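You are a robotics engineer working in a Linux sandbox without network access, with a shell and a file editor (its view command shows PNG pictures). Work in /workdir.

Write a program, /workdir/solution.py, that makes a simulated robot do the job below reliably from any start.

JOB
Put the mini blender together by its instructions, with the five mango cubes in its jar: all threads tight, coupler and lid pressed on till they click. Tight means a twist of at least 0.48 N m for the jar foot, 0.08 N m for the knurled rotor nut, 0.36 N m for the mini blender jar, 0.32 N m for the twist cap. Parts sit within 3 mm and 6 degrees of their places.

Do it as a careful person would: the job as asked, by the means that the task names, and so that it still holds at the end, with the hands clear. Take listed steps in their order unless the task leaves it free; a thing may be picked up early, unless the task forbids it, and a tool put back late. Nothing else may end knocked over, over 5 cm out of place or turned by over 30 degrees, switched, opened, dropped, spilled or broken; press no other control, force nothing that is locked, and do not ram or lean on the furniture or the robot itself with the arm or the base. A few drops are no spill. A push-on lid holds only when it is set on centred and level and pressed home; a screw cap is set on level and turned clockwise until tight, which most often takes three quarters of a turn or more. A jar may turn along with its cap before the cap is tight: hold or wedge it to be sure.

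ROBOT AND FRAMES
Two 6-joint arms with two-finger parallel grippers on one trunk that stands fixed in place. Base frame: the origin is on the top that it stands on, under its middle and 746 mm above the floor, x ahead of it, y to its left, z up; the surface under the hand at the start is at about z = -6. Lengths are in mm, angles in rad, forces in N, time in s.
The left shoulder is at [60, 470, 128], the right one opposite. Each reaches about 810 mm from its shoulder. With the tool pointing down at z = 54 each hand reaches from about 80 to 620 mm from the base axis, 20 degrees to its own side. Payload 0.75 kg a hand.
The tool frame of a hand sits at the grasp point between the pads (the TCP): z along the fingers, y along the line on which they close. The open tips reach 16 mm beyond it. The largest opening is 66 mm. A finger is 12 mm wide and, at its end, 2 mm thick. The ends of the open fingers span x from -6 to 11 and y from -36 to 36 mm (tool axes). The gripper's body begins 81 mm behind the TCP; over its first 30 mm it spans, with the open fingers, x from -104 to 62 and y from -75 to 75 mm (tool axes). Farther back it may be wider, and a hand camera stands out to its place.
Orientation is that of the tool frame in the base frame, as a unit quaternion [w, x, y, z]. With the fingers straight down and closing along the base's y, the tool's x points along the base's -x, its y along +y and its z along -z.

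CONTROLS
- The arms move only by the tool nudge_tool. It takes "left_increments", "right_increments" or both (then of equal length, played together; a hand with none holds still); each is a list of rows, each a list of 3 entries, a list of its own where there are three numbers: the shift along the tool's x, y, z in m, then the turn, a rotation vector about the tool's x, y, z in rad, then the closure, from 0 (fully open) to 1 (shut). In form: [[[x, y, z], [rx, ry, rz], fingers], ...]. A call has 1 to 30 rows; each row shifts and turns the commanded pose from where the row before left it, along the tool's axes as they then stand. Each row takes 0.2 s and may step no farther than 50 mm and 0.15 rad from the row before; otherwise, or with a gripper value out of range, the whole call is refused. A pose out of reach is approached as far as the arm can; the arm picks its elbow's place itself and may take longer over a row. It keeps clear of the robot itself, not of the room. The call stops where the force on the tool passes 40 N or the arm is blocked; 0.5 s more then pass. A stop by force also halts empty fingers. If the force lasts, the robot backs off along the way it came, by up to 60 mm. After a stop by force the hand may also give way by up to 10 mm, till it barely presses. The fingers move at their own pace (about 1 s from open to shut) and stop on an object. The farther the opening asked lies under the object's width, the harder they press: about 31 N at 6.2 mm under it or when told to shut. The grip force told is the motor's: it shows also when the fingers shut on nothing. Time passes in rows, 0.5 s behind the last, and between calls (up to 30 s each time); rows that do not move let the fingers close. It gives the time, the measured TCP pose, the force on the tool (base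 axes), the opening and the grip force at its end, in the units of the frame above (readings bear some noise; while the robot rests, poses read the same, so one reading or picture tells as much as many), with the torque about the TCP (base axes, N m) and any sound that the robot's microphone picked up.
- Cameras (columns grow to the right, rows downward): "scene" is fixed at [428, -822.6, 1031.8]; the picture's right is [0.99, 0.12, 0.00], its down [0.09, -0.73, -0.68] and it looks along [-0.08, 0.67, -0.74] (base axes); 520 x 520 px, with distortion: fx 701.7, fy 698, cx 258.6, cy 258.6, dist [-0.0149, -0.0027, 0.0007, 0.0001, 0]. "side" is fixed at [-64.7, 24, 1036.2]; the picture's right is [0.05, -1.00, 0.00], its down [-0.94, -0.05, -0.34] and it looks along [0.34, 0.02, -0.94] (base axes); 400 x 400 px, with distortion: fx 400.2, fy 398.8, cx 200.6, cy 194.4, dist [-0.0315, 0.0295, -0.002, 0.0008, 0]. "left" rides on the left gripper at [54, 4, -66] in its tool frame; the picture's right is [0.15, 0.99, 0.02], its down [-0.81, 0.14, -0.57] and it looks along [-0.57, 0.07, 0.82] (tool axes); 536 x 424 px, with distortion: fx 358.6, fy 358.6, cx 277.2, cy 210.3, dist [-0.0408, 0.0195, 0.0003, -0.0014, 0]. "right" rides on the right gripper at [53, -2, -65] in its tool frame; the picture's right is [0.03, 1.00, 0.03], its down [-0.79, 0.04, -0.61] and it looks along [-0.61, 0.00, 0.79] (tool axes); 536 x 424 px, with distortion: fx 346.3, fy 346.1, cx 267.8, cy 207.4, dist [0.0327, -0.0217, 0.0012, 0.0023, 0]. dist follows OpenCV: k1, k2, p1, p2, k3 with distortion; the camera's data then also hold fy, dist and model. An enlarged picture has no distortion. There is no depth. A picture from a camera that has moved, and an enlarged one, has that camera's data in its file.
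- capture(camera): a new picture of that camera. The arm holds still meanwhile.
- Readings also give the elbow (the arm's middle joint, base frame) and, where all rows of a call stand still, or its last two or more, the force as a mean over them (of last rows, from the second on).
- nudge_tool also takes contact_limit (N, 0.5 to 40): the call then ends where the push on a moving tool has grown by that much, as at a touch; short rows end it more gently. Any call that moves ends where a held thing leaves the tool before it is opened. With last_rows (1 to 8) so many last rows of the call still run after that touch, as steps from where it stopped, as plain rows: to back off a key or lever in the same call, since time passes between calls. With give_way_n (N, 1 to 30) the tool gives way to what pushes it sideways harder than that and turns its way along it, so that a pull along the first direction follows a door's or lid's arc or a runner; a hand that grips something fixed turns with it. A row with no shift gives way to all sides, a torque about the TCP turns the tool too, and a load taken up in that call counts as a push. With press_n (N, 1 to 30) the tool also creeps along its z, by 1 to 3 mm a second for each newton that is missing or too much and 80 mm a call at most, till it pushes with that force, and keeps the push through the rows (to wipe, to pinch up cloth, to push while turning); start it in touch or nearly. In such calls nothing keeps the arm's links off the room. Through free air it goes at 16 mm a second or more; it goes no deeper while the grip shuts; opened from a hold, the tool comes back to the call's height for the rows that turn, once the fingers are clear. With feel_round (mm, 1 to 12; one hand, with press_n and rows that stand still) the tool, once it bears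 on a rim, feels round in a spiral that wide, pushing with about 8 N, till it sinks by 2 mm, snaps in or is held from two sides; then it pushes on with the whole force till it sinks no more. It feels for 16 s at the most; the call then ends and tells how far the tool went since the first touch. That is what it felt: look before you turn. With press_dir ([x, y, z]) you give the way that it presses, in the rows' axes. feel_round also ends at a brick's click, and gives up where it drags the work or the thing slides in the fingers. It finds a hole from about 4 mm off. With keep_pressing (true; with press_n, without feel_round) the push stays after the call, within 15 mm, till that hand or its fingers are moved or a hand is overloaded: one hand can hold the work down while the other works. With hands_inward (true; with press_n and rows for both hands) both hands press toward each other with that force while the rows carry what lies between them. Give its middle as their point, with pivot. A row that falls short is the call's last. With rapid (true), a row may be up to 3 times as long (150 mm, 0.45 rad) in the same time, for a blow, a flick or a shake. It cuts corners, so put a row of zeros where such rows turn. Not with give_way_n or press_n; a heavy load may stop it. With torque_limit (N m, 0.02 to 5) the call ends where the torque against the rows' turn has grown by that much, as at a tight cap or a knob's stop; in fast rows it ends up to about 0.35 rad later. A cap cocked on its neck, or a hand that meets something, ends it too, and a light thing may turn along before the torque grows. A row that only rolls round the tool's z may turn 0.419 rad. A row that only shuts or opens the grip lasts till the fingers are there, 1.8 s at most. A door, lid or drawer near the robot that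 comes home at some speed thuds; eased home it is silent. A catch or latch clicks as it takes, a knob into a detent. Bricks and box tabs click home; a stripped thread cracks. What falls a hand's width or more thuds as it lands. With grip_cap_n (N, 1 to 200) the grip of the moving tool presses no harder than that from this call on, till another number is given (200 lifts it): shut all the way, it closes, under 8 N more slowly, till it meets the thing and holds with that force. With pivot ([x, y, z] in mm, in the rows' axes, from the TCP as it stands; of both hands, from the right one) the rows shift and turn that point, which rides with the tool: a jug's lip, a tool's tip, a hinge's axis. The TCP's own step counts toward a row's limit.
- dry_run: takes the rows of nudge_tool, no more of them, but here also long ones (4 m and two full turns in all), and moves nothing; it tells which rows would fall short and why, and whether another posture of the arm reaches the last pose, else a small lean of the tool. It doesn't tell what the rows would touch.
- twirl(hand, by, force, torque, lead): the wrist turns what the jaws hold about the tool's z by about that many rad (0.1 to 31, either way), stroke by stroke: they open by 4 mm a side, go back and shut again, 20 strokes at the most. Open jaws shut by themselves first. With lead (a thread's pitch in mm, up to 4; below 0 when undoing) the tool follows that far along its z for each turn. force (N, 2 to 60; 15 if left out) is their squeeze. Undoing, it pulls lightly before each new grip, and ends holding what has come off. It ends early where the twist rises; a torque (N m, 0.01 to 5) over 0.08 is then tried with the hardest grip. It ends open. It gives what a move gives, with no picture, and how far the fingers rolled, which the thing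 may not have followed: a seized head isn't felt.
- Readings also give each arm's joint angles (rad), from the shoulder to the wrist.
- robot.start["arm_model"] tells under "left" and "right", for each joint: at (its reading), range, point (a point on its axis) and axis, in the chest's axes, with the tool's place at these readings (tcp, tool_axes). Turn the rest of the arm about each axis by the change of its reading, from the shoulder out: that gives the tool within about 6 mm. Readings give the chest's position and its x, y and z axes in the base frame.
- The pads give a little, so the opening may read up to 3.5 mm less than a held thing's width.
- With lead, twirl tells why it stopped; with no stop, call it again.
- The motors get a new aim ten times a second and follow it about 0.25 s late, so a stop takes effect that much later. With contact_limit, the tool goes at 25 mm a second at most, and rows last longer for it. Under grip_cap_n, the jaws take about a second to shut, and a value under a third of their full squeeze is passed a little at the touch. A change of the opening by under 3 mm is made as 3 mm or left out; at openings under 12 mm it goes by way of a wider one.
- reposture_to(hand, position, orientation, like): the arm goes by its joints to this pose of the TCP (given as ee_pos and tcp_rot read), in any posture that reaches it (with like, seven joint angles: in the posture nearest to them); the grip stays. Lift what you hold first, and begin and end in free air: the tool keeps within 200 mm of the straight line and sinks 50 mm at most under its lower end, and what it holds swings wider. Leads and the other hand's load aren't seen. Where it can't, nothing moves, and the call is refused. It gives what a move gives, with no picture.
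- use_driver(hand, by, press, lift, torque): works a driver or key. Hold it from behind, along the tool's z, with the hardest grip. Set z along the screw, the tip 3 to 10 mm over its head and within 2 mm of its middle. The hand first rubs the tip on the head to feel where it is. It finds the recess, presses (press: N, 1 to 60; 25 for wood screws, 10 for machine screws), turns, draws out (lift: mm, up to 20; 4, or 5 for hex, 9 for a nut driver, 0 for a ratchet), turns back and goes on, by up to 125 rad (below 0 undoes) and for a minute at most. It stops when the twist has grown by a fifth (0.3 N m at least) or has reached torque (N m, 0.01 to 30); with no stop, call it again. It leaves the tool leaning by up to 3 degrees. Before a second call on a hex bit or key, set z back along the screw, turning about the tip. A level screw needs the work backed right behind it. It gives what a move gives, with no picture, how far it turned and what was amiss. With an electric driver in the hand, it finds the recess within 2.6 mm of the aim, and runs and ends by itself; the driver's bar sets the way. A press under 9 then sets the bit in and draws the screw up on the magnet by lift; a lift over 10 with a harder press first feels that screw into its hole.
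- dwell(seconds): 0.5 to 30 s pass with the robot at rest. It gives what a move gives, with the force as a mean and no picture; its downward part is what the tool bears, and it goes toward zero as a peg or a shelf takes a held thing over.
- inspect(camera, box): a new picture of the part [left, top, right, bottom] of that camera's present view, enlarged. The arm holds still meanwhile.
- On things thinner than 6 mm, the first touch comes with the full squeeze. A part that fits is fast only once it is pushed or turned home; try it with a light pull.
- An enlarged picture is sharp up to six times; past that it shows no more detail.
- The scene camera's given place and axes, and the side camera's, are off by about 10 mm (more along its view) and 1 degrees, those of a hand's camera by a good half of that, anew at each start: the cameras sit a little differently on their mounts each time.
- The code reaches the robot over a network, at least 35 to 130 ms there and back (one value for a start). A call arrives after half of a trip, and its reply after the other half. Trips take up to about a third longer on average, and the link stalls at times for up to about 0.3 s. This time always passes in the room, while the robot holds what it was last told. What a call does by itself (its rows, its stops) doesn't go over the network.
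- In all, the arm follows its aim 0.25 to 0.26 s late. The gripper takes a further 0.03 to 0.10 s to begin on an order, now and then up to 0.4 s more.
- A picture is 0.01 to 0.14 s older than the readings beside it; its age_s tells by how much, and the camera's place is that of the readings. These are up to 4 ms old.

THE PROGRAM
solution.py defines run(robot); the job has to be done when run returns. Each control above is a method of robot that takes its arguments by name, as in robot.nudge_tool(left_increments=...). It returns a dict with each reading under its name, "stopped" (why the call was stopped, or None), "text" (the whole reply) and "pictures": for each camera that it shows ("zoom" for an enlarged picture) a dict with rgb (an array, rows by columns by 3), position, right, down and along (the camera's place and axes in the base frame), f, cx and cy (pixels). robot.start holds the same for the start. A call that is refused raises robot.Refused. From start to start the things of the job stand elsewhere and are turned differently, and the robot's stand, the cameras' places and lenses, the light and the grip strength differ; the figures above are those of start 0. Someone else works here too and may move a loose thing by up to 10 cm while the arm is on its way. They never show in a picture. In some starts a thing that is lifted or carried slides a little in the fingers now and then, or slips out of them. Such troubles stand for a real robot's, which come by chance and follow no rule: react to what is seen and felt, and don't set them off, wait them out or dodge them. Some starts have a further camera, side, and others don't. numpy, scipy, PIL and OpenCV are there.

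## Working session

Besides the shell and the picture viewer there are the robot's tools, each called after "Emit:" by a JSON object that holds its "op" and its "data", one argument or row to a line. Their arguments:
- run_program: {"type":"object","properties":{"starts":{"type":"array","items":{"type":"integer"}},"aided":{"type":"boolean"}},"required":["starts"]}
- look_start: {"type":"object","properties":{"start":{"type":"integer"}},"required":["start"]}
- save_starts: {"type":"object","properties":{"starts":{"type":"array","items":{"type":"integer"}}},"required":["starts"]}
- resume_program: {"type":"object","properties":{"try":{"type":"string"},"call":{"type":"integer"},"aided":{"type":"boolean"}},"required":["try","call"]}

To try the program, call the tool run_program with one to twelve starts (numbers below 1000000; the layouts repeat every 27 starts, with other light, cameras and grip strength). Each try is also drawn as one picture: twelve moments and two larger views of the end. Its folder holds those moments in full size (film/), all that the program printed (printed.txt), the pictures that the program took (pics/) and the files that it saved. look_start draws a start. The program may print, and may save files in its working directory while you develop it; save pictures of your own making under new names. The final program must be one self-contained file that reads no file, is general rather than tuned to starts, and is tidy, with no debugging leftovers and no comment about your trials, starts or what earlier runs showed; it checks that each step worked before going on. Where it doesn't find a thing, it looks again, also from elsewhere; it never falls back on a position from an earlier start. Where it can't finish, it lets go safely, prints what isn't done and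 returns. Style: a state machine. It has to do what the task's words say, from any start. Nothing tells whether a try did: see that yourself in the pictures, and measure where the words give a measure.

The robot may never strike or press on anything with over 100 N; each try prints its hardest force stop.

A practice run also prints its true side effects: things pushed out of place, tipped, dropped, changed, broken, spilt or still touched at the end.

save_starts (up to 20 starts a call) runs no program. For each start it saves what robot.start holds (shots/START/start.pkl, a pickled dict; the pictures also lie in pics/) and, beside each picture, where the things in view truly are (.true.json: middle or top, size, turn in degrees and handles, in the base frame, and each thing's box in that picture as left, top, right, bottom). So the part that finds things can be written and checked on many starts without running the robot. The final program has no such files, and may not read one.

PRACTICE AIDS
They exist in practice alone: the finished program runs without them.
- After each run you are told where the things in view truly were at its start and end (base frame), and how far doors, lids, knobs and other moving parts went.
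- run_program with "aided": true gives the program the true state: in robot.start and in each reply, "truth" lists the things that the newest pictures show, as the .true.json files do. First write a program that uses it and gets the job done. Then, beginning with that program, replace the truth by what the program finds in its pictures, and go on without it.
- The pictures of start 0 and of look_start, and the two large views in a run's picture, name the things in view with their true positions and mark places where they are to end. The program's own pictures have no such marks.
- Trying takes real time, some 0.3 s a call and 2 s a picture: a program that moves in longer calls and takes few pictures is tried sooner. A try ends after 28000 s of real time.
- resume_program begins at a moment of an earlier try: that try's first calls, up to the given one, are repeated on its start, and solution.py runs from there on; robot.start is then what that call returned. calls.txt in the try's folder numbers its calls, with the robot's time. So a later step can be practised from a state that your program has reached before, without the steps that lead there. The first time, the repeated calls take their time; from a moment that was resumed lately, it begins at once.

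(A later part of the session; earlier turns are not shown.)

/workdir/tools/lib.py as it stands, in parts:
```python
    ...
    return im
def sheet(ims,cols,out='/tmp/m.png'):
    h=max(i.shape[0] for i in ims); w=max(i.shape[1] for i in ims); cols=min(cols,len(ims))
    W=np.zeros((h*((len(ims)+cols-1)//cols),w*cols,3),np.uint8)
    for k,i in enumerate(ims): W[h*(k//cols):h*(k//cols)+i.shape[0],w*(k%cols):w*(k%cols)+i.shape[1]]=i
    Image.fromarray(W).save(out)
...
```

Emit:
{"op": "run_program", "data": {
  "starts": [200,201,202,203,204,205,206,207,208,209,210,211]
}}

```text
start 200: the program ran to its end; ended at 2035 s after 1091 calls; force stops 0; side effects: none; picture: runs/067_start200/film.png
truly, at the start (base frame, mm): mini blender base middle [376.0, 7.0, 46.0], turned -118.0 degrees; four-winged rotor middle [280.0, 375.0, 11.0], turned 171.0 degrees; sealing ring middle [435.0, 354.0, 29.0], turned 94.0 degrees; mango cube middle [298.0, -306.0, 21.0], turned -16.0 degrees; mango cube middle [291.0, -267.0, 21.0], turned -113.0 degrees; mango cube middle [343.0, -313.0, 21.0], turned -170.0 degrees; mango cube middle [358.0, -258.0, 21.0], turned -93.0 degrees; mango cube middle [187.0, -239.0, 9.0], turned 138.0 degrees; drive coupler middle [260.0, 211.0, 11.0], turned -175.0 degrees; jar foot middle [429.0, 235.0, 28.0], turned 21.0 degrees; knurled rotor nut middle [324.0, 284.0, 11.0], turned -171.0 degrees; mini blender jar middle [470.0, -173.0, 66.0], turned 111.0 degrees; mini blender lid middle [300.0, -180.0, 18.0], turned -98.0 degrees; twist cap middle [489.0, -271.0, 16.0], turned -45.0 degrees; blender jar tray middle [382.0, -220.0, 6.0], turned -81.0 degrees; small fruit board middle [342.0, -287.0, 7.0], turned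 96.0 degrees
truly, at the end (base frame, mm): mini blender base middle [362.0, 4.0, 46.0], turned -138.0 degrees; four-winged rotor middle [362.0, 3.0, 115.0], turned -106.0 degrees; sealing ring middle [362.0, 5.0, 107.0], turned -130.0 degrees; mango cube middle [371.0, 25.0, 133.0], turned -29.0 degrees; mango cube middle [343.0, 7.0, 135.0], turned -8.0 degrees; mango cube middle [360.0, 14.0, 148.0], turned -109.0 degrees; mango cube middle [382.0, 9.0, 118.0], turned 90.0 degrees; drive coupler middle [362.0, 4.0, 89.0], turned -66.0 degrees; jar foot middle [362.0, 4.0, 106.0], turned 135.0 degrees; knurled rotor nut middle [362.0, 4.0, 131.0], turned -23.0 degrees; mini blender jar middle [358.0, -14.0, 171.0], turned -102.0 degrees; mini blender lid middle [362.0, 4.0, 240.0], turned 172.0 degrees; twist cap middle [362.0, 4.0, 258.0], turned 33.0 degrees; small fruit board middle [342.0, -287.0, 7.0], turned 96.0 degrees; blender parts tray middle [360.0, 295.0, 13.0], turned -88.0 degrees; green mango bottle middle [439.0, -618.0, 71.0], turned 43.0 degrees
The blender is together.

start 201: the program ran to its end; ended at 1788 s after 955 calls; force stops 0; side effects: none; picture: runs/067_start201/film.png
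truly, at the start (base frame, mm): mini blender base middle [289.0, -16.0, 44.0], turned 40.0 degrees; four-winged rotor middle [255.0, 375.0, 7.0], turned 170.0 degrees; sealing ring middle [397.0, 340.0, 25.0], turned 73.0 degrees; mango cube middle [54.0, -282.0, 17.0], turned -8.0 degrees; mango cube middle [88.0, -232.0, 17.0], turned 155.0 degrees; mango cube middle [111.0, -285.0, 17.0], turned 147.0 degrees; mango cube middle [141.0, -248.0, 17.0], turned -75.0 degrees; mango cube middle [176.0, -286.0, 17.0], turned 129.0 degrees; drive coupler middle [212.0, 253.0, 6.0], turned -86.0 degrees; jar foot middle [353.0, 240.0, 24.0], turned -158.0 degrees; knurled rotor nut middle [266.0, 298.0, 7.0], turned 82.0 degrees; mini blender jar middle [282.0, -219.0, 65.0], turned -117.0 degrees; mini blender lid middle [128.0, -151.0, 14.0], turned 64.0 degrees; twist cap middle [234.0, -325.0, 12.0], turned -125.0 degrees; mini blender leaflet middle [505.0, -64.0, 120.0], turned -105.0 degrees; blender jar tray middle [182.0, -234.0, 1.0], turned -109.0 degrees
truly, at the end (base frame, mm): mini blender base middle [289.0, -17.0, 44.0], turned 39.0 degrees; four-winged rotor middle [289.0, -18.0, 118.0], turned -118.0 degrees; sealing ring middle [289.0, -17.0, 109.0], turned -145.0 degrees; mango cube middle [290.0, -12.0, 173.0], turned -24.0 degrees; mango cube middle [299.0, 3.0, 139.0], turned 148.0 degrees; mango cube middle [310.0, -16.0, 121.0], turned 78.0 degrees; mango cube middle [291.0, -16.0, 153.0], turned -117.0 degrees; mango cube middle [282.0, 4.0, 120.0], turned -171.0 degrees; drive coupler middle [289.0, -17.0, 90.0], turned 16.0 degrees; jar foot middle [289.0, -17.0, 108.0], turned -65.0 degrees; knurled rotor nut middle [289.0, -17.0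, 135.0], turned -134.0 degrees; mini blender jar middle [274.0, -5.0, 178.0], turned 142.0 degrees; mini blender lid middle [289.0, -17.0, 251.0], turned -96.0 degrees; twist cap middle [289.0, -17.0, 270.0], turned 138.0 degrees; blender parts tray middle [307.0, 301.0, 9.0], turned -103.0 degrees; blender jar tray middle [182.0, -234.0, 1.0], turned -109.0 degrees
The blender is together.

start 202: the program ran to its end; ended at 1770 s after 923 calls; force stops 0; side effects: none; picture: runs/067_start202/film.png
truly, at the start (base frame, mm): mini blender base middle [326.0, 17.0, 44.0], turned -141.0 degrees; four-winged rotor middle [290.0, 385.0, 8.0], turned -165.0 degrees; sealing ring middle [453.0, 348.0, 27.0], turned 87.0 degrees; mango cube middle [299.0, -272.0, 18.0], turned -158.0 degrees; mango cube middle [303.0, -235.0, 18.0], turned 71.0 degrees; mango cube middle [308.0, 271.0, 11.0], turned 125.0 degrees; mango cube middle [360.0, -224.0, 18.0], turned -79.0 degrees; mango cube middle [160.0, -259.0, 7.0], turned -9.0 degrees; drive coupler middle [287.0, 219.0, 8.0], turned 69.0 degrees; jar foot middle [422.0, 220.0, 25.0], turned -81.0 degrees; knurled rotor nut middle [333.0, -260.0, 16.0], turned 73.0 degrees; mini blender jar middle [451.0, -177.0, 64.0], turned -59.0 degrees; mini blender lid middle [293.0, -156.0, 16.0], turned 122.0 degrees; twist cap middle [470.0, -285.0, 14.0], turned 75.0 degrees; small fruit board middle [338.0, -262.0, 4.0], turned 94.0 degrees; blender jar tray middle [379.0, -199.0, 4.0], turned -86.0 degrees
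truly, at the end (base frame, mm): mini blender base middle [323.0, 17.0, 44.0], turned -143.0 degrees; four-winged rotor middle [323.0, 17.0, 114.0], turned -123.0 degrees; sealing ring middle [322.0, 17.0, 105.0], turned -134.0 degrees; mango cube middle [336.0, 41.0, 163.0], turned -119.0 degrees; mango cube middle [332.0, 34.0, 128.0], turned 61.0 degrees; mango cube middle [332.0, -2.0, 116.0], turned -123.0 degrees; mango cube middle [327.0, 31.0, 146.0], turned -121.0 degrees; mango cube middle [318.0, -2.0, 134.0], turned -12.0 degrees; drive coupler middle [323.0, 17.0, 87.0], turned 168.0 degrees; jar foot middle [323.0, 17.0, 104.0], turned 31.0 degrees; knurled rotor nut middle [323.0, 17.0, 129.0], turned -20.0 degrees; mini blender jar middle [322.0, 35.0, 170.0], turned 93.0 degrees; mini blender lid middle [323.0, 17.0, 239.0], turned 47.0 degrees; twist cap middle [323.0, 17.0, 258.0], turned 46.0 degrees; blender parts tray middle [373.0, 293.0, 11.0], turned -93.0 degrees; small fruit board middle [338.0, -262.0, 4.0], turned 94.0 degrees
The blender is together.

start 203: the program ran to its end; ended at 1848 s after 1004 calls; force stops 0; side effects: none; picture: runs/067_start203/film.png
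truly, at the start (base frame, mm): mini blender base middle [315.0, 7.0, 40.0], turned -52.0 degrees; four-winged rotor middle [243.0, 346.0, 3.0], turned 84.0 degrees; sealing ring middle [383.0, 340.0, 22.0], turned 112.0 degrees; mango cube middle [251.0, 250.0, 6.0], turned 178.0 degrees; mango cube middle [210.0, -281.0, 13.0], turned -102.0 degrees; mango cube middle [222.0, -321.0, 13.0], turned -31.0 degrees; mango cube middle [262.0, -290.0, 13.0], turned 149.0 degrees; mango cube middle [179.0, -323.0, 13.0], turned 135.0 degrees; drive coupler middle [230.0, 189.0, 3.0], turned 49.0 degrees; jar foot middle [363.0, 209.0, 21.0], turned -145.0 degrees; knurled rotor nut middle [303.0, -335.0, 11.0], turned 164.0 degrees; mini blender jar middle [373.0, -211.0, 62.0], turned -85.0 degrees; mini blender lid middle [213.0, -182.0, 10.0], turned 104.0 degrees; twist cap middle [363.0, -355.0, 8.0], turned -167.0 degrees; blender jar tray middle [294.0, -257.0, -2.0], turned -95.0 degrees; blender parts tray middle [306.0, 280.0, 5.0], turned -91.0 degrees
truly, at the end (base frame, mm): mini blender base middle [315.0, 8.0, 40.0], turned -52.0 degrees; four-winged rotor middle [315.0, 8.0, 114.0], turned -157.0 degrees; sealing ring middle [315.0, 9.0, 105.0], turned -107.0 degrees; mango cube middle [326.0, -12.0, 131.0], turned -152.0 degrees; mango cube middle [296.0, 16.0, 118.0], turned -23.0 degrees; mango cube middle [302.0, 28.0, 136.0], turned 86.0 degrees; mango cube middle [334.0, 18.0, 133.0], turned -180.0 degrees; mango cube middle [319.0, 29.0, 117.0], turned -167.0 degrees; drive coupler middle [315.0, 8.0, 86.0], turned 155.0 degrees; jar foot middle [315.0, 8.0, 104.0], turned -21.0 degrees; knurled rotor nut middle [315.0, 8.0, 131.0], turned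 -7.0 degrees; mini blender jar middle [309.0, 26.0, 174.0], turned 107.0 degrees; mini blender lid middle [315.0, 8.0, 247.0], turned -121.0 degrees; twist cap middle [315.0, 8.0, 267.0], turned -52.0 degrees; small fruit board middle [243.0, -313.0, -1.0], turned 85.0 degrees; blender parts tray middle [305.0, 280.0, 5.0], turned -91.0 degrees
sealing ring, check: it does not sit right
The blender is together.

start 204: the program ran to its end; ended at 1937 s after 1027 calls; force stops 0; side effects: none; picture: runs/067_start204/film.png
truly, at the start (base frame, mm): mini blender base middle [353.0, -34.0, 42.0], turned 81.0 degrees; four-winged rotor middle [266.0, 348.0, 4.0], turned 105.0 degrees; sealing ring middle [416.0, 317.0, 23.0], turned 87.0 degrees; mango cube middle [263.0, 259.0, 7.0], turned 126.0 degrees; mango cube middle [219.0, -306.0, 15.0], turned -61.0 degrees; mango cube middle [270.0, -331.0, 15.0], turned 28.0 degrees; mango cube middle [277.0, -279.0, 15.0], turned 60.0 degrees; mango cube middle [123.0, -300.0, 3.0], turned 14.0 degrees; drive coupler middle [205.0, 200.0, 4.0], turned -34.0 degrees; jar foot middle [367.0, 229.0, 22.0], turned -151.0 degrees; knurled rotor nut middle [221.0, -356.0, 12.0], turned 54.0 degrees; mini blender jar middle [382.0, -221.0, 63.0], turned -88.0 degrees; mini blender lid middle [260.0, -200.0, 12.0], turned -89.0 degrees; twist cap middle [404.0, -335.0, 10.0], turned -150.0 degrees; blender parts tray middle [327.0, 277.0, 7.0], turned -102.0 degrees; blender jar tray middle [313.0, -261.0, -1.0], turned -94.0 degrees
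truly, at the end (base frame, mm): mini blender base middle [356.0, -40.0, 42.0], turned 74.0 degrees; four-winged rotor middle [356.0, -41.0, 116.0], turned -138.0 degrees; sealing ring middle [355.0, -39.0, 107.0], turned -112.0 degrees; mango cube middle [356.0, -60.0, 118.0], turned 36.0 degrees; mango cube middle [377.0, -42.0, 127.0], turned 94.0 degrees; mango cube middle [370.0, -20.0, 139.0], turned 57.0 degrees; mango cube middle [336.0, -46.0, 128.0], turned -155.0 degrees; drive coupler middle [356.0, -40.0, 88.0], turned 162.0 degrees; jar foot middle [356.0, -40.0, 106.0], turned -17.0 degrees; knurled rotor nut middle [356.0, -40.0, 133.0], turned -40.0 degrees; mini blender jar middle [347.0, -23.0, 176.0], turned 116.0 degrees; mini blender lid middle [356.0, -40.0, 249.0], turned 21.0 degrees; twist cap middle [356.0, -40.0, 269.0], turned -146.0 degrees; small fruit board middle [269.0, -316.0, 0.0], turned 94.0 degrees; blender parts tray middle [327.0, 277.0, 7.0], turned -102.0 degrees; blender jar tray middle [314.0, -261.0, -1.0], turned -94.0 degrees
rotor nut, pick: stopped in row 5 (right hand): the held thing left the tool; the commanded pose is now the measured one
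rotor nut, pick: stopped in row 5 (right hand): the held thing left the tool; the commanded pose is now the measured one
jar, regrip: the arm does not reach there
The blender is together.

start 205: the program ran to its end; ended at 1779 s after 967 calls; force stops 0; side effects: none; picture: runs/067_start205/film.png
truly, at the start (base frame, mm): mini blender base middle [319.0, 2.0, 44.0], turned -65.0 degrees; four-winged rotor middle [285.0, 383.0, 7.0], turned -95.0 degrees; sealing ring middle [447.0, 332.0, 25.0], turned -77.0 degrees; mango cube middle [286.0, 290.0, 10.0], turned -54.0 degrees; mango cube middle [162.0, -261.0, 18.0], turned -97.0 degrees; mango cube middle [113.0, -334.0, 18.0], turned -128.0 degrees; mango cube middle [201.0, -274.0, 18.0], turned 89.0 degrees; mango cube middle [229.0, -341.0, 18.0], turned -117.0 degrees; drive coupler middle [274.0, 245.0, 7.0], turned -118.0 degrees; jar foot middle [410.0, 240.0, 25.0], turned -60.0 degrees; knurled rotor nut middle [180.0, -324.0, 15.0], turned -64.0 degrees; mini blender jar middle [332.0, -228.0, 65.0], turned 116.0 degrees; mini blender lid middle [197.0, -181.0, 15.0], turned -49.0 degrees; twist cap middle [304.0, -336.0, 13.0], turned 68.0 degrees; mini blender leaflet middle [558.0, -50.0, 129.0], turned -104.0 degrees; blender jar tray middle [239.0, -258.0, 3.0], turned -101.0 degrees
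truly, at the end (base frame, mm): mini blender base middle [318.0, 3.0, 44.0], turned -66.0 degrees; four-winged rotor middle [319.0, 3.0, 117.0], turned -39.0 degrees; sealing ring middle [318.0, 4.0, 108.0], turned 62.0 degrees; mango cube middle [320.0, -18.0, 123.0], turned -75.0 degrees; mango cube middle [298.0, -3.0, 118.0], turned -51.0 degrees; mango cube middle [333.0, 16.0, 138.0], turned -141.0 degrees; mango cube middle [297.0, 5.0, 137.0], turned 180.0 degrees; mango cube middle [318.0, 23.0, 119.0], turned -107.0 degrees; drive coupler middle [318.0, 3.0, 89.0], turned -21.0 degrees; jar foot middle [318.0, 3.0, 107.0], turned 61.0 degrees; knurled rotor nut middle [318.0, 3.0, 133.0], turned -24.0 degrees; mini blender jar middle [337.0, 8.0, 175.0], turned 15.0 degrees; mini blender lid middle [318.0, 3.0, 247.0], turned 86.0 degrees; twist cap middle [318.0, 3.0, 266.0], turned -140.0 degrees; blender parts tray middle [362.0, 291.0, 9.0], turned -100.0 degrees; small fruit board middle [179.0, -307.0, 3.0], turned 79.0 degrees
rotor nut, pick: it is not where it was
The blender is together.

start 206: the program ran to its end; ended at 1685 s after 871 calls; force stops 0; side effects: none; picture: runs/067_start206/film.png
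truly, at the start (base frame, mm): mini blender base middle [355.0, 78.0, 39.0], turned 76.0 degrees; four-winged rotor middle [254.0, 406.0, 3.0], turned -76.0 degrees; sealing ring middle [401.0, 427.0, 23.0], turned -83.0 degrees; mango cube middle [304.0, -283.0, 13.0], turned -107.0 degrees; mango cube middle [276.0, -246.0, 13.0], turned 49.0 degrees; mango cube middle [284.0, 336.0, 6.0], turned -73.0 degrees; mango cube middle [349.0, -272.0, 13.0], turned 37.0 degrees; mango cube middle [214.0, -263.0, 2.0], turned 136.0 degrees; drive coupler middle [249.0, 283.0, 3.0], turned 43.0 degrees; jar foot middle [403.0, 316.0, 20.0], turned -85.0 degrees; knurled rotor nut middle [352.0, -213.0, 11.0], turned 145.0 degrees; mini blender jar middle [471.0, -127.0, 60.0], turned -28.0 degrees; mini blender lid middle [314.0, -122.0, 11.0], turned -47.0 degrees; twist cap middle [490.0, -243.0, 9.0], turned -81.0 degrees; blender jar tray middle [387.0, -180.0, -1.0], turned -83.0 degrees; small fruit board middle [349.0, -247.0, -1.0], turned 97.0 degrees
truly, at the end (base frame, mm): mini blender base middle [357.0, 79.0, 39.0], turned 73.0 degrees; four-winged rotor middle [358.0, 79.0, 110.0], turned -160.0 degrees; sealing ring middle [357.0, 79.0, 101.0], turned 76.0 degrees; mango cube middle [370.0, 99.0, 132.0], turned -173.0 degrees; mango cube middle [377.0, 80.0, 125.0], turned -67.0 degrees; mango cube middle [363.0, 60.0, 114.0], turned 78.0 degrees; mango cube middle [345.0, 97.0, 127.0], turned 97.0 degrees; mango cube middle [364.0, 98.0, 112.0], turned 149.0 degrees; drive coupler middle [357.0, 79.0, 83.0], turned 150.0 degrees; jar foot middle [357.0, 79.0, 100.0], turned 37.0 degrees; knurled rotor nut middle [357.0, 79.0, 126.0], turned -157.0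 degrees; mini blender jar middle [345.0, 93.0, 167.0], turned 133.0 degrees; mini blender lid middle [357.0, 79.0, 237.0], turned -107.0 degrees; twist cap middle [357.0, 79.0, 256.0], turned -155.0 degrees; ripe mango bottle middle [315.0, -570.0, 62.0], turned -29.0 degrees; blender parts tray middle [330.0, 357.0, 6.0], turned -83.0 degrees
The blender is together.

start 207: the program ran to its end; ended at 1635 s after 865 calls; force stops 0; side effects: none; picture: runs/067_start207/film.png
truly, at the start (base frame, mm): mini blender base middle [321.0, 50.0, 37.0], turned -130.0 degrees; four-winged rotor middle [274.0, 393.0, 2.0], turned 153.0 degrees; sealing ring middle [437.0, 369.0, 21.0], turned 86.0 degrees; mango cube middle [248.0, -268.0, 12.0], turned 162.0 degrees; mango cube middle [288.0, 317.0, 5.0], turned 164.0 degrees; mango cube middle [290.0, -290.0, 12.0], turned -152.0 degrees; mango cube middle [318.0, -216.0, 12.0], turned -45.0 degrees; mango cube middle [157.0, -212.0, 1.0], turned -47.0 degrees; drive coupler middle [256.0, 266.0, 2.0], turned 13.0 degrees; jar foot middle [427.0, 279.0, 19.0], turned 61.0 degrees; knurled rotor nut middle [271.0, -228.0, 10.0], turned 177.0 degrees; mini blender jar middle [441.0, -130.0, 58.0], turned 155.0 degrees; mini blender lid middle [293.0, -125.0, 10.0], turned 90.0 degrees; twist cap middle [431.0, -246.0, 8.0], turned -59.0 degrees; blender jar tray middle [355.0, -190.0, -2.0], turned -89.0 degrees; small fruit board middle [307.0, -255.0, -2.0], turned 91.0 degrees
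truly, at the end (base frame, mm): mini blender base middle [315.0, 51.0, 37.0], turned -139.0 degrees; four-winged rotor middle [316.0, 51.0, 106.0], turned -129.0 degrees; sealing ring middle [315.0, 52.0, 98.0], turned -118.0 degrees; mango cube middle [296.0, 52.0, 112.0], turned 69.0 degrees; mango cube middle [330.0, 38.0, 111.0], turned -110.0 degrees; mango cube middle [313.0, 70.0, 116.0], turned -3.0 degrees; mango cube middle [332.0, 64.0, 125.0], turned 22.0 degrees; mango cube middle [297.0, 68.0, 129.0], turned 173.0 degrees; drive coupler middle [315.0, 51.0, 80.0], turned -58.0 degrees; jar foot middle [315.0, 51.0, 97.0], turned -165.0 degrees; knurled rotor nut middle [315.0, 51.0, 122.0], turned -132.0 degrees; mini blender jar middle [326.0, 36.0, 163.0], turned -54.0 degrees; mini blender lid middle [315.0, 51.0, 231.0], turned 160.0 degrees; twist cap middle [315.0, 51.0, 250.0], turned 34.0 degrees; green mango bottle middle [375.0, -570.0, 69.0], turned 45.0 degrees; blender parts tray middle [356.0, 314.0, 5.0], turned -94.0 degrees
The blender is together.

start 208: the program ran to its end; ended at 1894 s after 1003 calls; force stops 0; side effects: none; picture: runs/067_start208/film.png
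truly, at the start (base frame, mm): mini blender base middle [393.0, 46.0, 47.0], turned 123.0 degrees; four-winged rotor middle [336.0, 414.0, 11.0], turned 150.0 degrees; sealing ring middle [460.0, 376.0, 29.0], turned -96.0 degrees; mango cube middle [239.0, -301.0, 22.0], turned 112.0 degrees; mango cube middle [250.0, -258.0, 22.0], turned -62.0 degrees; mango cube middle [297.0, -300.0, 22.0], turned -113.0 degrees; mango cube middle [298.0, -265.0, 22.0], turned 91.0 degrees; mango cube middle [163.0, -280.0, 10.0], turned -149.0 degrees; drive coupler middle [295.0, 253.0, 11.0], turned -41.0 degrees; jar foot middle [444.0, 249.0, 28.0], turned 98.0 degrees; knurled rotor nut middle [313.0, 317.0, 12.0], turned 168.0 degrees; mini blender jar middle [411.0, -195.0, 68.0], turned 116.0 degrees; mini blender lid middle [299.0, -146.0, 19.0], turned -135.0 degrees; twist cap middle [409.0, -309.0, 17.0], turned 5.0 degrees; blender jar tray middle [352.0, -226.0, 7.0], turned -100.0 degrees; small fruit board middle [293.0, -277.0, 8.0], turned 80.0 degrees
truly, at the end (base frame, mm): mini blender base middle [393.0, 45.0, 47.0], turned 122.0 degrees; four-winged rotor middle [392.0, 45.0, 118.0], turned 178.0 degrees; sealing ring middle [393.0, 46.0, 109.0], turned -105.0 degrees; mango cube middle [394.0, 68.0, 138.0], turned -163.0 degrees; mango cube middle [380.0, 61.0, 120.0], turned 21.0 degrees; mango cube middle [405.0, 30.0, 120.0], turned 30.0 degrees; mango cube middle [404.0, 61.0, 120.0], turned 148.0 degrees; mango cube middle [414.0, 49.0, 135.0], turned 96.0 degrees; drive coupler middle [393.0, 45.0, 91.0], turned 78.0 degrees; jar foot middle [393.0, 45.0, 108.0], turned -127.0 degrees; knurled rotor nut middle [393.0, 45.0, 134.0], turned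 -145.0 degrees; mini blender jar middle [406.0, 32.0, 175.0], turned -45.0 degrees; mini blender lid middle [393.0, 45.0, 244.0], turned 144.0 degrees; twist cap middle [393.0, 45.0, 263.0], turned 108.0 degrees; blender parts tray middle [385.0, 332.0, 13.0], turned -98.0 degrees; small fruit board middle [293.0, -277.0, 8.0], turned 80.0 degrees
rotor, pick: it is not where it was
rotor, check: it does not sit right
sealing ring, place: stopped in row 14 (left hand): the held thing left the tool; the commanded pose is now the measured one
The blender is together.

start 209: the program ran to its end; ended at 1657 s after 855 calls; force stops 0; side effects: none; picture: runs/067_start209/film.png
truly, at the start (base frame, mm): mini blender base middle [355.0, 43.0, 48.0], turned 102.0 degrees; four-winged rotor middle [319.0, 370.0, 11.0], turned -92.0 degrees; sealing ring middle [458.0, 338.0, 27.0], turned -87.0 degrees; mango cube middle [223.0, -311.0, 22.0], turned -167.0 degrees; mango cube middle [216.0, -265.0, 22.0], turned -32.0 degrees; mango cube middle [277.0, -316.0, 22.0], turned -84.0 degrees; mango cube middle [303.0, -255.0, 22.0], turned -110.0 degrees; mango cube middle [340.0, -282.0, 22.0], turned -58.0 degrees; drive coupler middle [278.0, 243.0, 11.0], turned -72.0 degrees; jar foot middle [430.0, 235.0, 29.0], turned 124.0 degrees; knurled rotor nut middle [351.0, 270.0, 11.0], turned -42.0 degrees; mini blender jar middle [400.0, -206.0, 70.0], turned 127.0 degrees; mini blender lid middle [264.0, -156.0, 19.0], turned -96.0 degrees; twist cap middle [395.0, -308.0, 17.0], turned -141.0 degrees; small fruit board middle [272.0, -282.0, 7.0], turned 85.0 degrees; blender jar tray middle [327.0, -224.0, 7.0], turned -95.0 degrees
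truly, at the end (base frame, mm): mini blender base middle [356.0, 46.0, 48.0], turned 100.0 degrees; four-winged rotor middle [356.0, 45.0, 121.0], turned 35.0 degrees; sealing ring middle [356.0, 46.0, 113.0], turned 72.0 degrees; mango cube middle [358.0, 67.0, 123.0], turned -178.0 degrees; mango cube middle [354.0, 68.0, 145.0], turned 13.0 degrees; mango cube middle [374.0, 58.0, 140.0], turned -37.0 degrees; mango cube middle [384.0, 51.0, 156.0], turned -80.0 degrees; mango cube middle [370.0, 71.0, 162.0], turned -35.0 degrees; drive coupler middle [356.0, 46.0, 94.0], turned 43.0 degrees; jar foot middle [356.0, 46.0, 112.0], turned -100.0 degrees; knurled rotor nut middle [356.0, 46.0, 138.0], turned -128.0 degrees; mini blender jar middle [364.0, 28.0, 181.0], turned -68.0 degrees; mini blender lid middle [356.0, 46.0, 253.0], turned 173.0 degrees; twist cap middle [356.0, 46.0, 272.0], turned -66.0 degrees; small fruit board middle [272.0, -282.0, 7.0], turned 85.0 degrees; blender parts tray middle [385.0, 291.0, 12.0], turned -96.0 degrees
The blender is together.

start 210: the program ran to its end; ended at 1960 s after 994 calls; force stops 0; side effects: none; picture: runs/067_start210/film.png
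truly, at the start (base frame, mm): mini blender base middle [412.0, 37.0, 45.0], turned 66.0 degrees; four-winged rotor middle [284.0, 425.0, 9.0], turned -120.0 degrees; sealing ring middle [450.0, 387.0, 28.0], turned 84.0 degrees; mango cube middle [291.0, 345.0, 11.0], turned -114.0 degrees; mango cube middle [350.0, -279.0, 19.0], turned -34.0 degrees; mango cube middle [323.0, -222.0, 19.0], turned 9.0 degrees; mango cube middle [303.0, -259.0, 19.0], turned -173.0 degrees; mango cube middle [190.0, -234.0, 7.0], turned 23.0 degrees; drive coupler middle [261.0, 252.0, 8.0], turned -166.0 degrees; jar foot middle [447.0, 269.0, 26.0], turned -29.0 degrees; knurled rotor nut middle [357.0, -234.0, 16.0], turned -7.0 degrees; mini blender jar middle [464.0, -137.0, 65.0], turned 99.0 degrees; mini blender lid middle [302.0, -134.0, 16.0], turned -126.0 degrees; twist cap middle [444.0, -275.0, 14.0], turned -7.0 degrees; blender jar tray middle [367.0, -191.0, 3.0], turned -89.0 degrees; small fruit board middle [319.0, -253.0, 4.0], turned -91.0 degrees
truly, at the end (base frame, mm): mini blender base middle [404.0, 35.0, 45.0], turned 58.0 degrees; four-winged rotor middle [404.0, 36.0, 116.0], turned -116.0 degrees; sealing ring middle [404.0, 35.0, 107.0], turned -117.0 degrees; mango cube middle [413.0, 16.0, 117.0], turned -132.0 degrees; mango cube middle [424.0, 40.0, 118.0], turned 115.0 degrees; mango cube middle [411.0, 56.0, 133.0], turned -16.0 degrees; mango cube middle [393.0, 53.0, 117.0], turned 25.0 degrees; mango cube middle [423.0, 24.0, 133.0], turned 94.0 degrees; drive coupler middle [404.0, 35.0, 89.0], turned -48.0 degrees; jar foot middle [404.0, 35.0, 106.0], turned 94.0 degrees; knurled rotor nut middle [404.0, 35.0, 132.0], turned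 -138.0 degrees; mini blender jar middle [397.0, 18.0, 173.0], turned -112.0 degrees; mini blender lid middle [404.0, 35.0, 243.0], turned 149.0 degrees; twist cap middle [404.0, 35.0, 263.0], turned 22.0 degrees; blender parts tray middle [367.0, 336.0, 11.0], turned -96.0 degrees; small fruit board middle [319.0, -253.0, 4.0], turned -91.0 degrees
The blender is together.

start 211: the program ran to its end; ended at 1574 s after 833 calls; force stops 0; side effects: none; picture: runs/067_start211/film.png
truly, at the start (base frame, mm): mini blender base middle [329.0, 12.0, 40.0], turned 26.0 degrees; four-winged rotor middle [338.0, 338.0, 3.0], turned -28.0 degrees; sealing ring middle [484.0, 321.0, 21.0], turned 101.0 degrees; mango cube middle [235.0, -296.0, 13.0], turned -68.0 degrees; mango cube middle [296.0, -295.0, 13.0], turned 33.0 degrees; mango cube middle [284.0, -357.0, 13.0], turned -39.0 degrees; mango cube middle [320.0, 287.0, 5.0], turned 147.0 degrees; mango cube middle [154.0, -329.0, 1.0], turned 18.0 degrees; drive coupler middle [308.0, 202.0, 2.0], turned 104.0 degrees; jar foot middle [446.0, 231.0, 20.0], turned 52.0 degrees; knurled rotor nut middle [250.0, -329.0, 10.0], turned -49.0 degrees; mini blender jar middle [427.0, -221.0, 61.0], turned -22.0 degrees; mini blender lid middle [302.0, -195.0, 10.0], turned 46.0 degrees; twist cap middle [436.0, -346.0, 8.0], turned -105.0 degrees; blender jar tray middle [345.0, -261.0, -2.0], turned -96.0 degrees; blender parts tray middle [400.0, 273.0, 5.0], turned -96.0 degrees
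truly, at the end (base frame, mm): mini blender base middle [329.0, 12.0, 40.0], turned 26.0 degrees; four-winged rotor middle [328.0, 13.0, 112.0], turned 69.0 degrees; sealing ring middle [328.0, 13.0, 103.0], turned -108.0 degrees; mango cube middle [317.0, 32.0, 114.0], turned -160.0 degrees; mango cube middle [337.0, -7.0, 115.0], turned -4.0 degrees; mango cube middle [336.0, 34.0, 132.0], turned -36.0 degrees; mango cube middle [352.0, 8.0, 135.0], turned 88.0 degrees; mango cube middle [349.0, 20.0, 116.0], turned 34.0 degrees; drive coupler middle [329.0, 12.0, 85.0], turned -149.0 degrees; jar foot middle [329.0, 12.0, 102.0], turned -119.0 degrees; knurled rotor nut middle [329.0, 12.0, 129.0], turned 29.0 degrees; mini blender jar middle [311.0, 19.0, 171.0], turned 160.0 degrees; mini blender lid middle [329.0, 12.0, 243.0], turned 167.0 degrees; twist cap middle [329.0, 12.0, 263.0], turned -144.0 degrees; small fruit board middle [293.0, -322.0, -1.0], turned 84.0 degrees; blender jar tray middle [345.0, -261.0, -2.0], turned -96.0 degrees
The blender is together.
```

View /workdir/runs/067_start200/film.png

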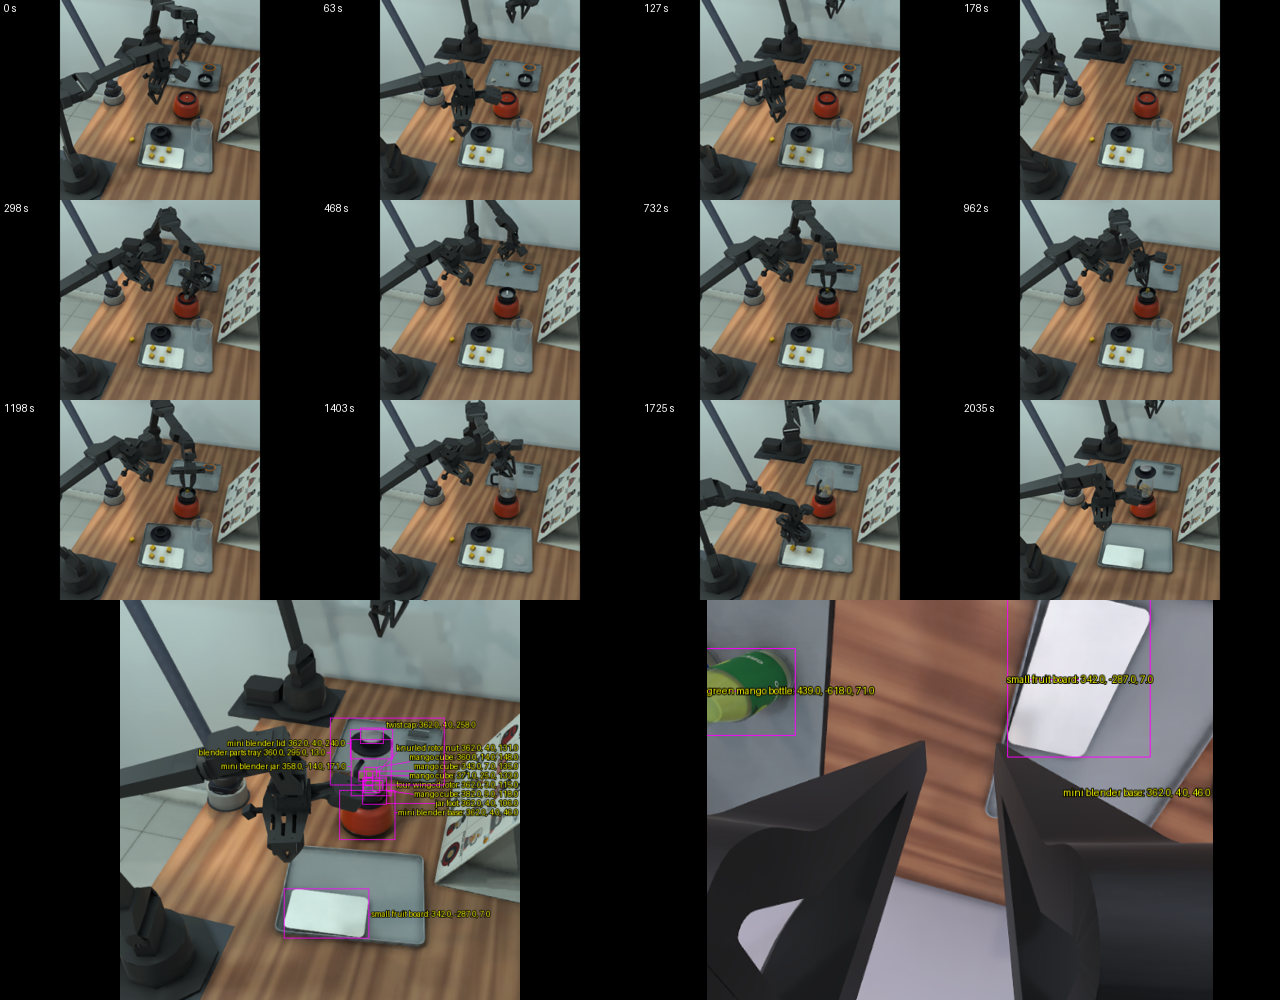

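```bash
cd /workdir; ls runs/067_start200 runs/067_start200/film; ls runs/067_start200/pics | wc -l; ls runs/067_start200/pics | tail -5; tail -3 runs/067_start200/calls.txt | cut -c1-300
```

```text
runs/067_start200:
calls.txt
film
film.png
pics
printed.txt
solution.py

runs/067_start200/film:
00_0s.png
01_63s.png
02_127s.png
03_178s.png
04_298s.png
05_468s.png
06_732s.png
07_962s.png
08_1198s.png
09_1403s.png
10_1725s.png
11_2035s.png
726
994_zoom.png
996_zoom.json
996_zoom.png
998_zoom.json
998_zoom.png
1089 2027.6 s nudge_tool
1090 2034.3 s nudge_tool
1091 2035.3 s nudge_tool
```

```bash
cd /workdir; cat > tools/last.py <<'E'
import sys,glob,cv2,numpy as np,os
run,a,b=sys.argv[1],int(sys.argv[2]),int(sys.argv[3]); step=int(sys.argv[4]) if len(sys.argv)>4 else 1
fs=sorted(glob.glob(f'runs/{run}/pics/*.png'),key=lambda f:int(os.path.basename(f).split('_')[0]))
fs=fs[a:b or None:step]; n=len(fs); c=int(np.ceil(np.sqrt(n*1.2))); s=1400//c
S=np.zeros((s*((n+c-1)//c),s*c,3),np.uint8)
for i,f in enumerate(fs):
    im=cv2.imread(f); k=s/max(im.shape[:2]); im=cv2.resize(im,None,fx=k,fy=k,interpolation=cv2.INTER_AREA)[:s,:s]
    cv2.putText(im,os.path.basename(f).split('_')[0],(2,14),0,0.5,(0,255,0),1)
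    S[i//c*s:i//c*s+im.shape[0],i%c*s:i%c*s+im.shape[1]]=im
cv2.imwrite('/tmp/m.png',S)
E
python3 tools/last.py 067_start200 -84 0 2
```

```text
(no output)
```

View /tmp/m.png

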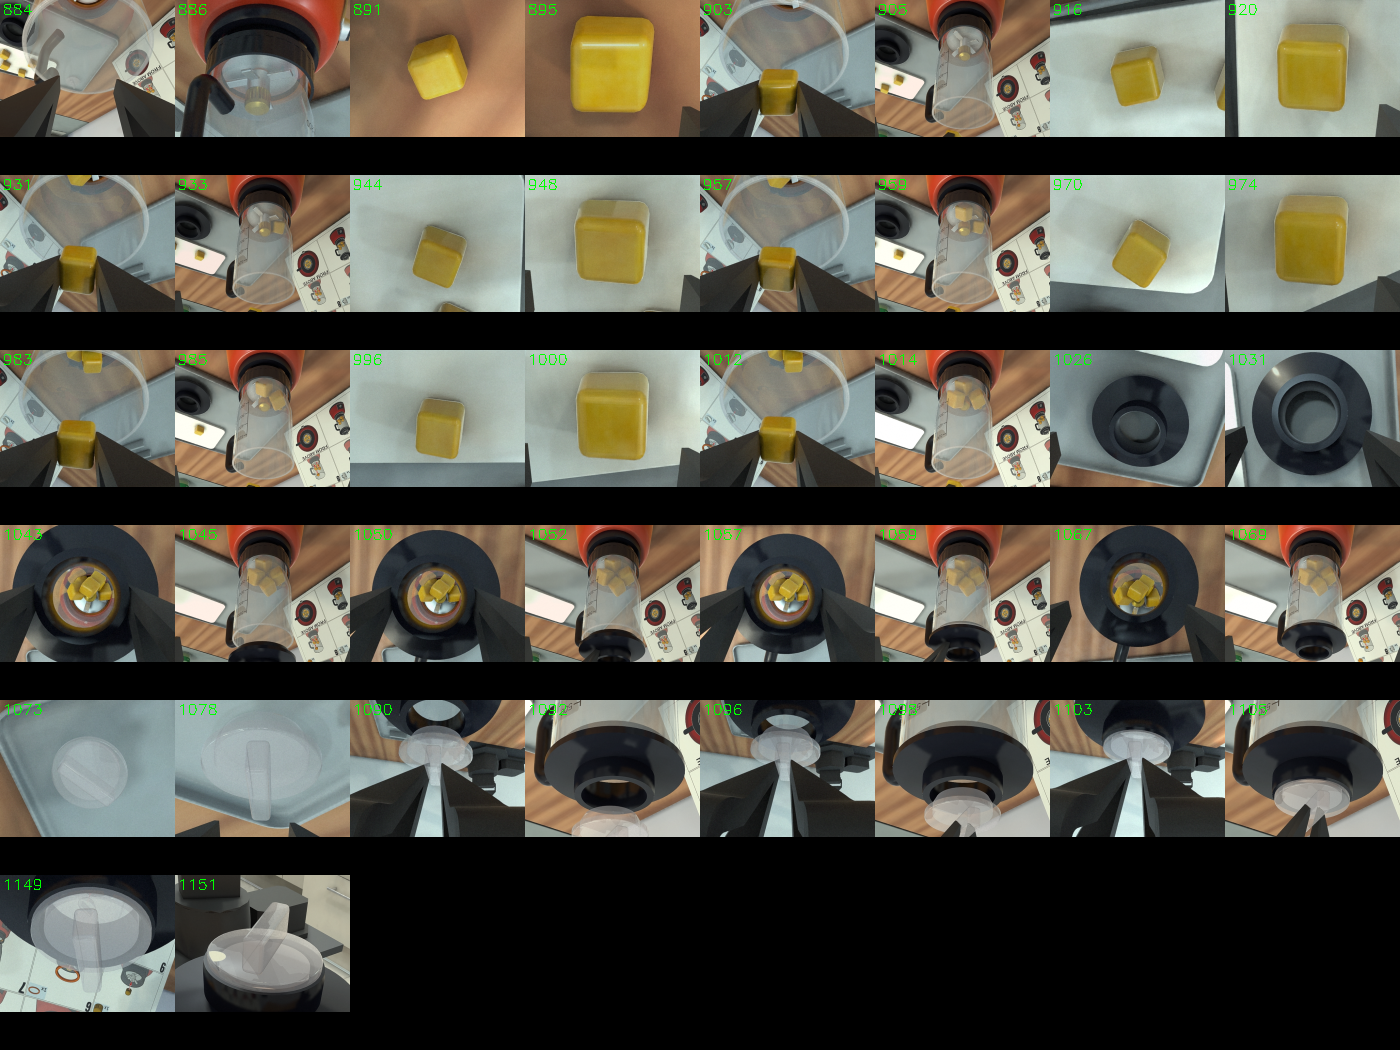

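```bash
cd /workdir; python3 - <<'E'
import glob,cv2,numpy as np,os
out=[]
for n in (1043,1067,1069):
    im=cv2.imread(f'runs/067_start200/pics/{n}_zoom.png'); h,w=im.shape[:2]
    c=(0.5,0.48) if n!=1069 else (0.5,0.35)
    r=int(0.22*min(h,w)); y,x=int(c[1]*h),int(c[0]*w)
    out.append(cv2.resize(im[y-r:y+r,x-r:x+r],(460,460),interpolation=cv2.INTER_CUBIC))
cv2.imwrite('/tmp/a.png',np.hstack(out))
E
python3 tools/last.py 067_start204 -48 -18 1; cp /tmp/m.png /tmp/b.png
```

```text
(no output)
```

View /tmp/a.png

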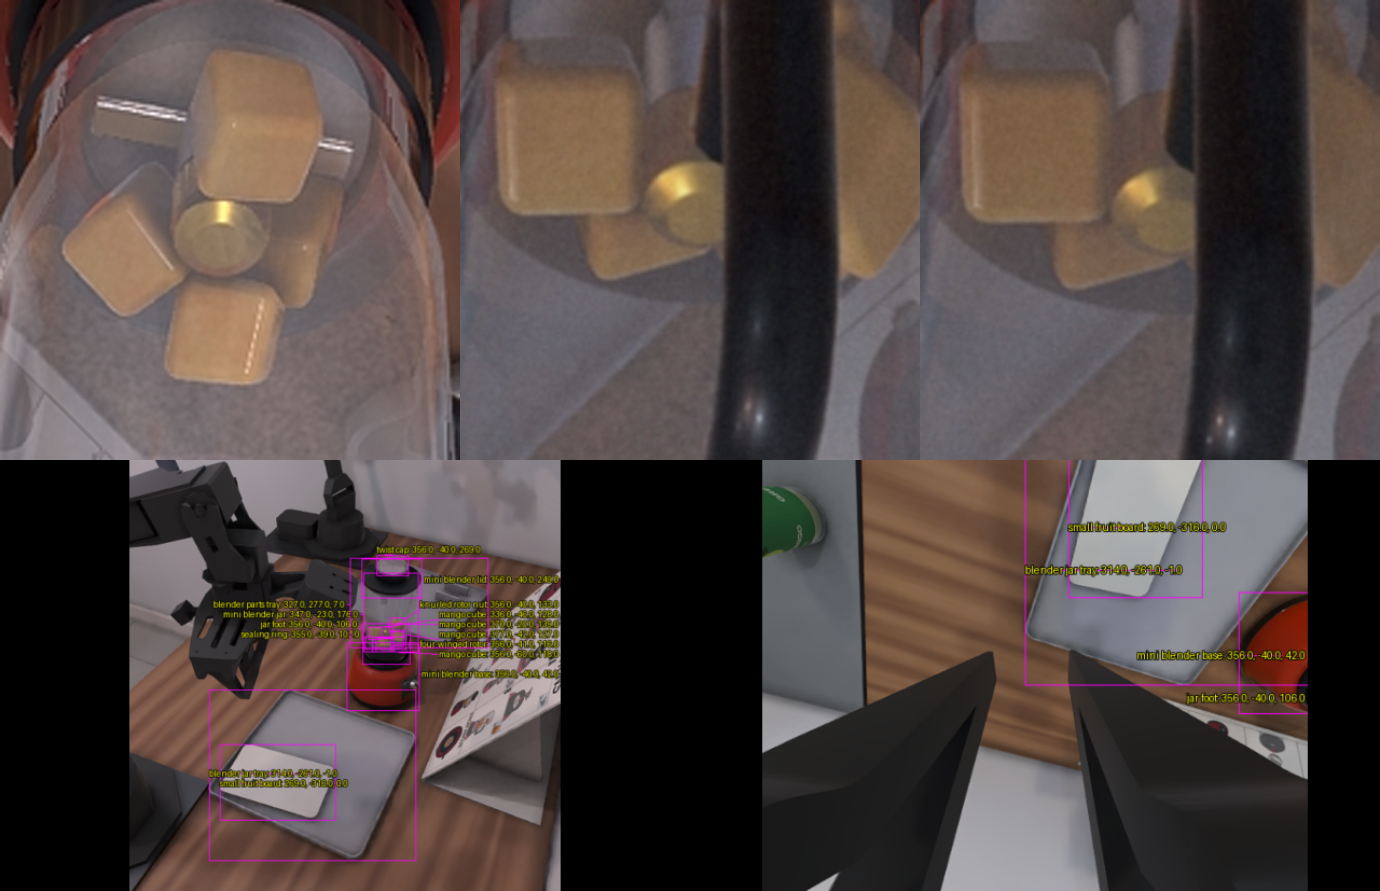

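View /tmp/b.png

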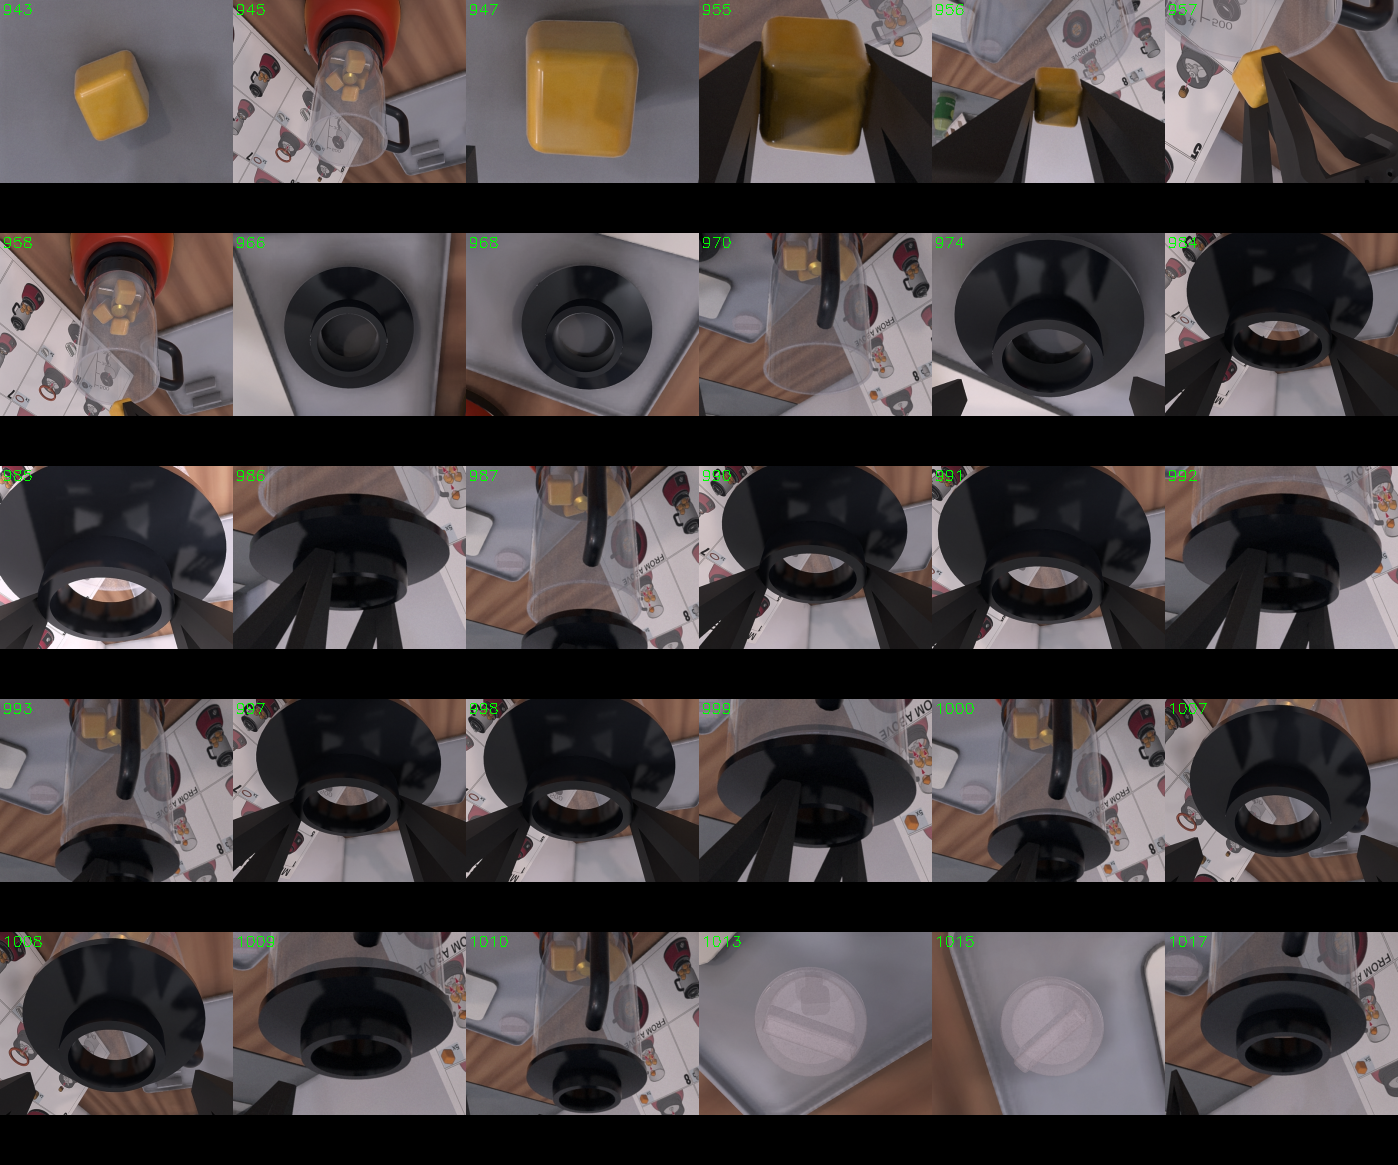

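```bash
cd /workdir; python3 - <<'E'
import glob,cv2,numpy as np,os
out=[]
for n,c in ((958,(0.52,0.42)),(970,(0.5,0.22)),(1010,(0.5,0.22))):
    im=cv2.imread(f'runs/067_start204/pics/{n}_zoom.png'); h,w=im.shape[:2]
    r=int(0.21*min(h,w)); y,x=int(c[1]*h),int(c[0]*w)
    out.append(cv2.resize(im[y-r:y+r,x-r:x+r],(460,460),interpolation=cv2.INTER_CUBIC))
f=cv2.imread('runs/067_start204/film.png')[600:]
f=cv2.resize(f,(1380,int(f.shape[0]*1380/f.shape[1])))
cv2.imwrite('/tmp/a.png',np.vstack([np.hstack(out),f]))
E
```

```text
(no output)
```

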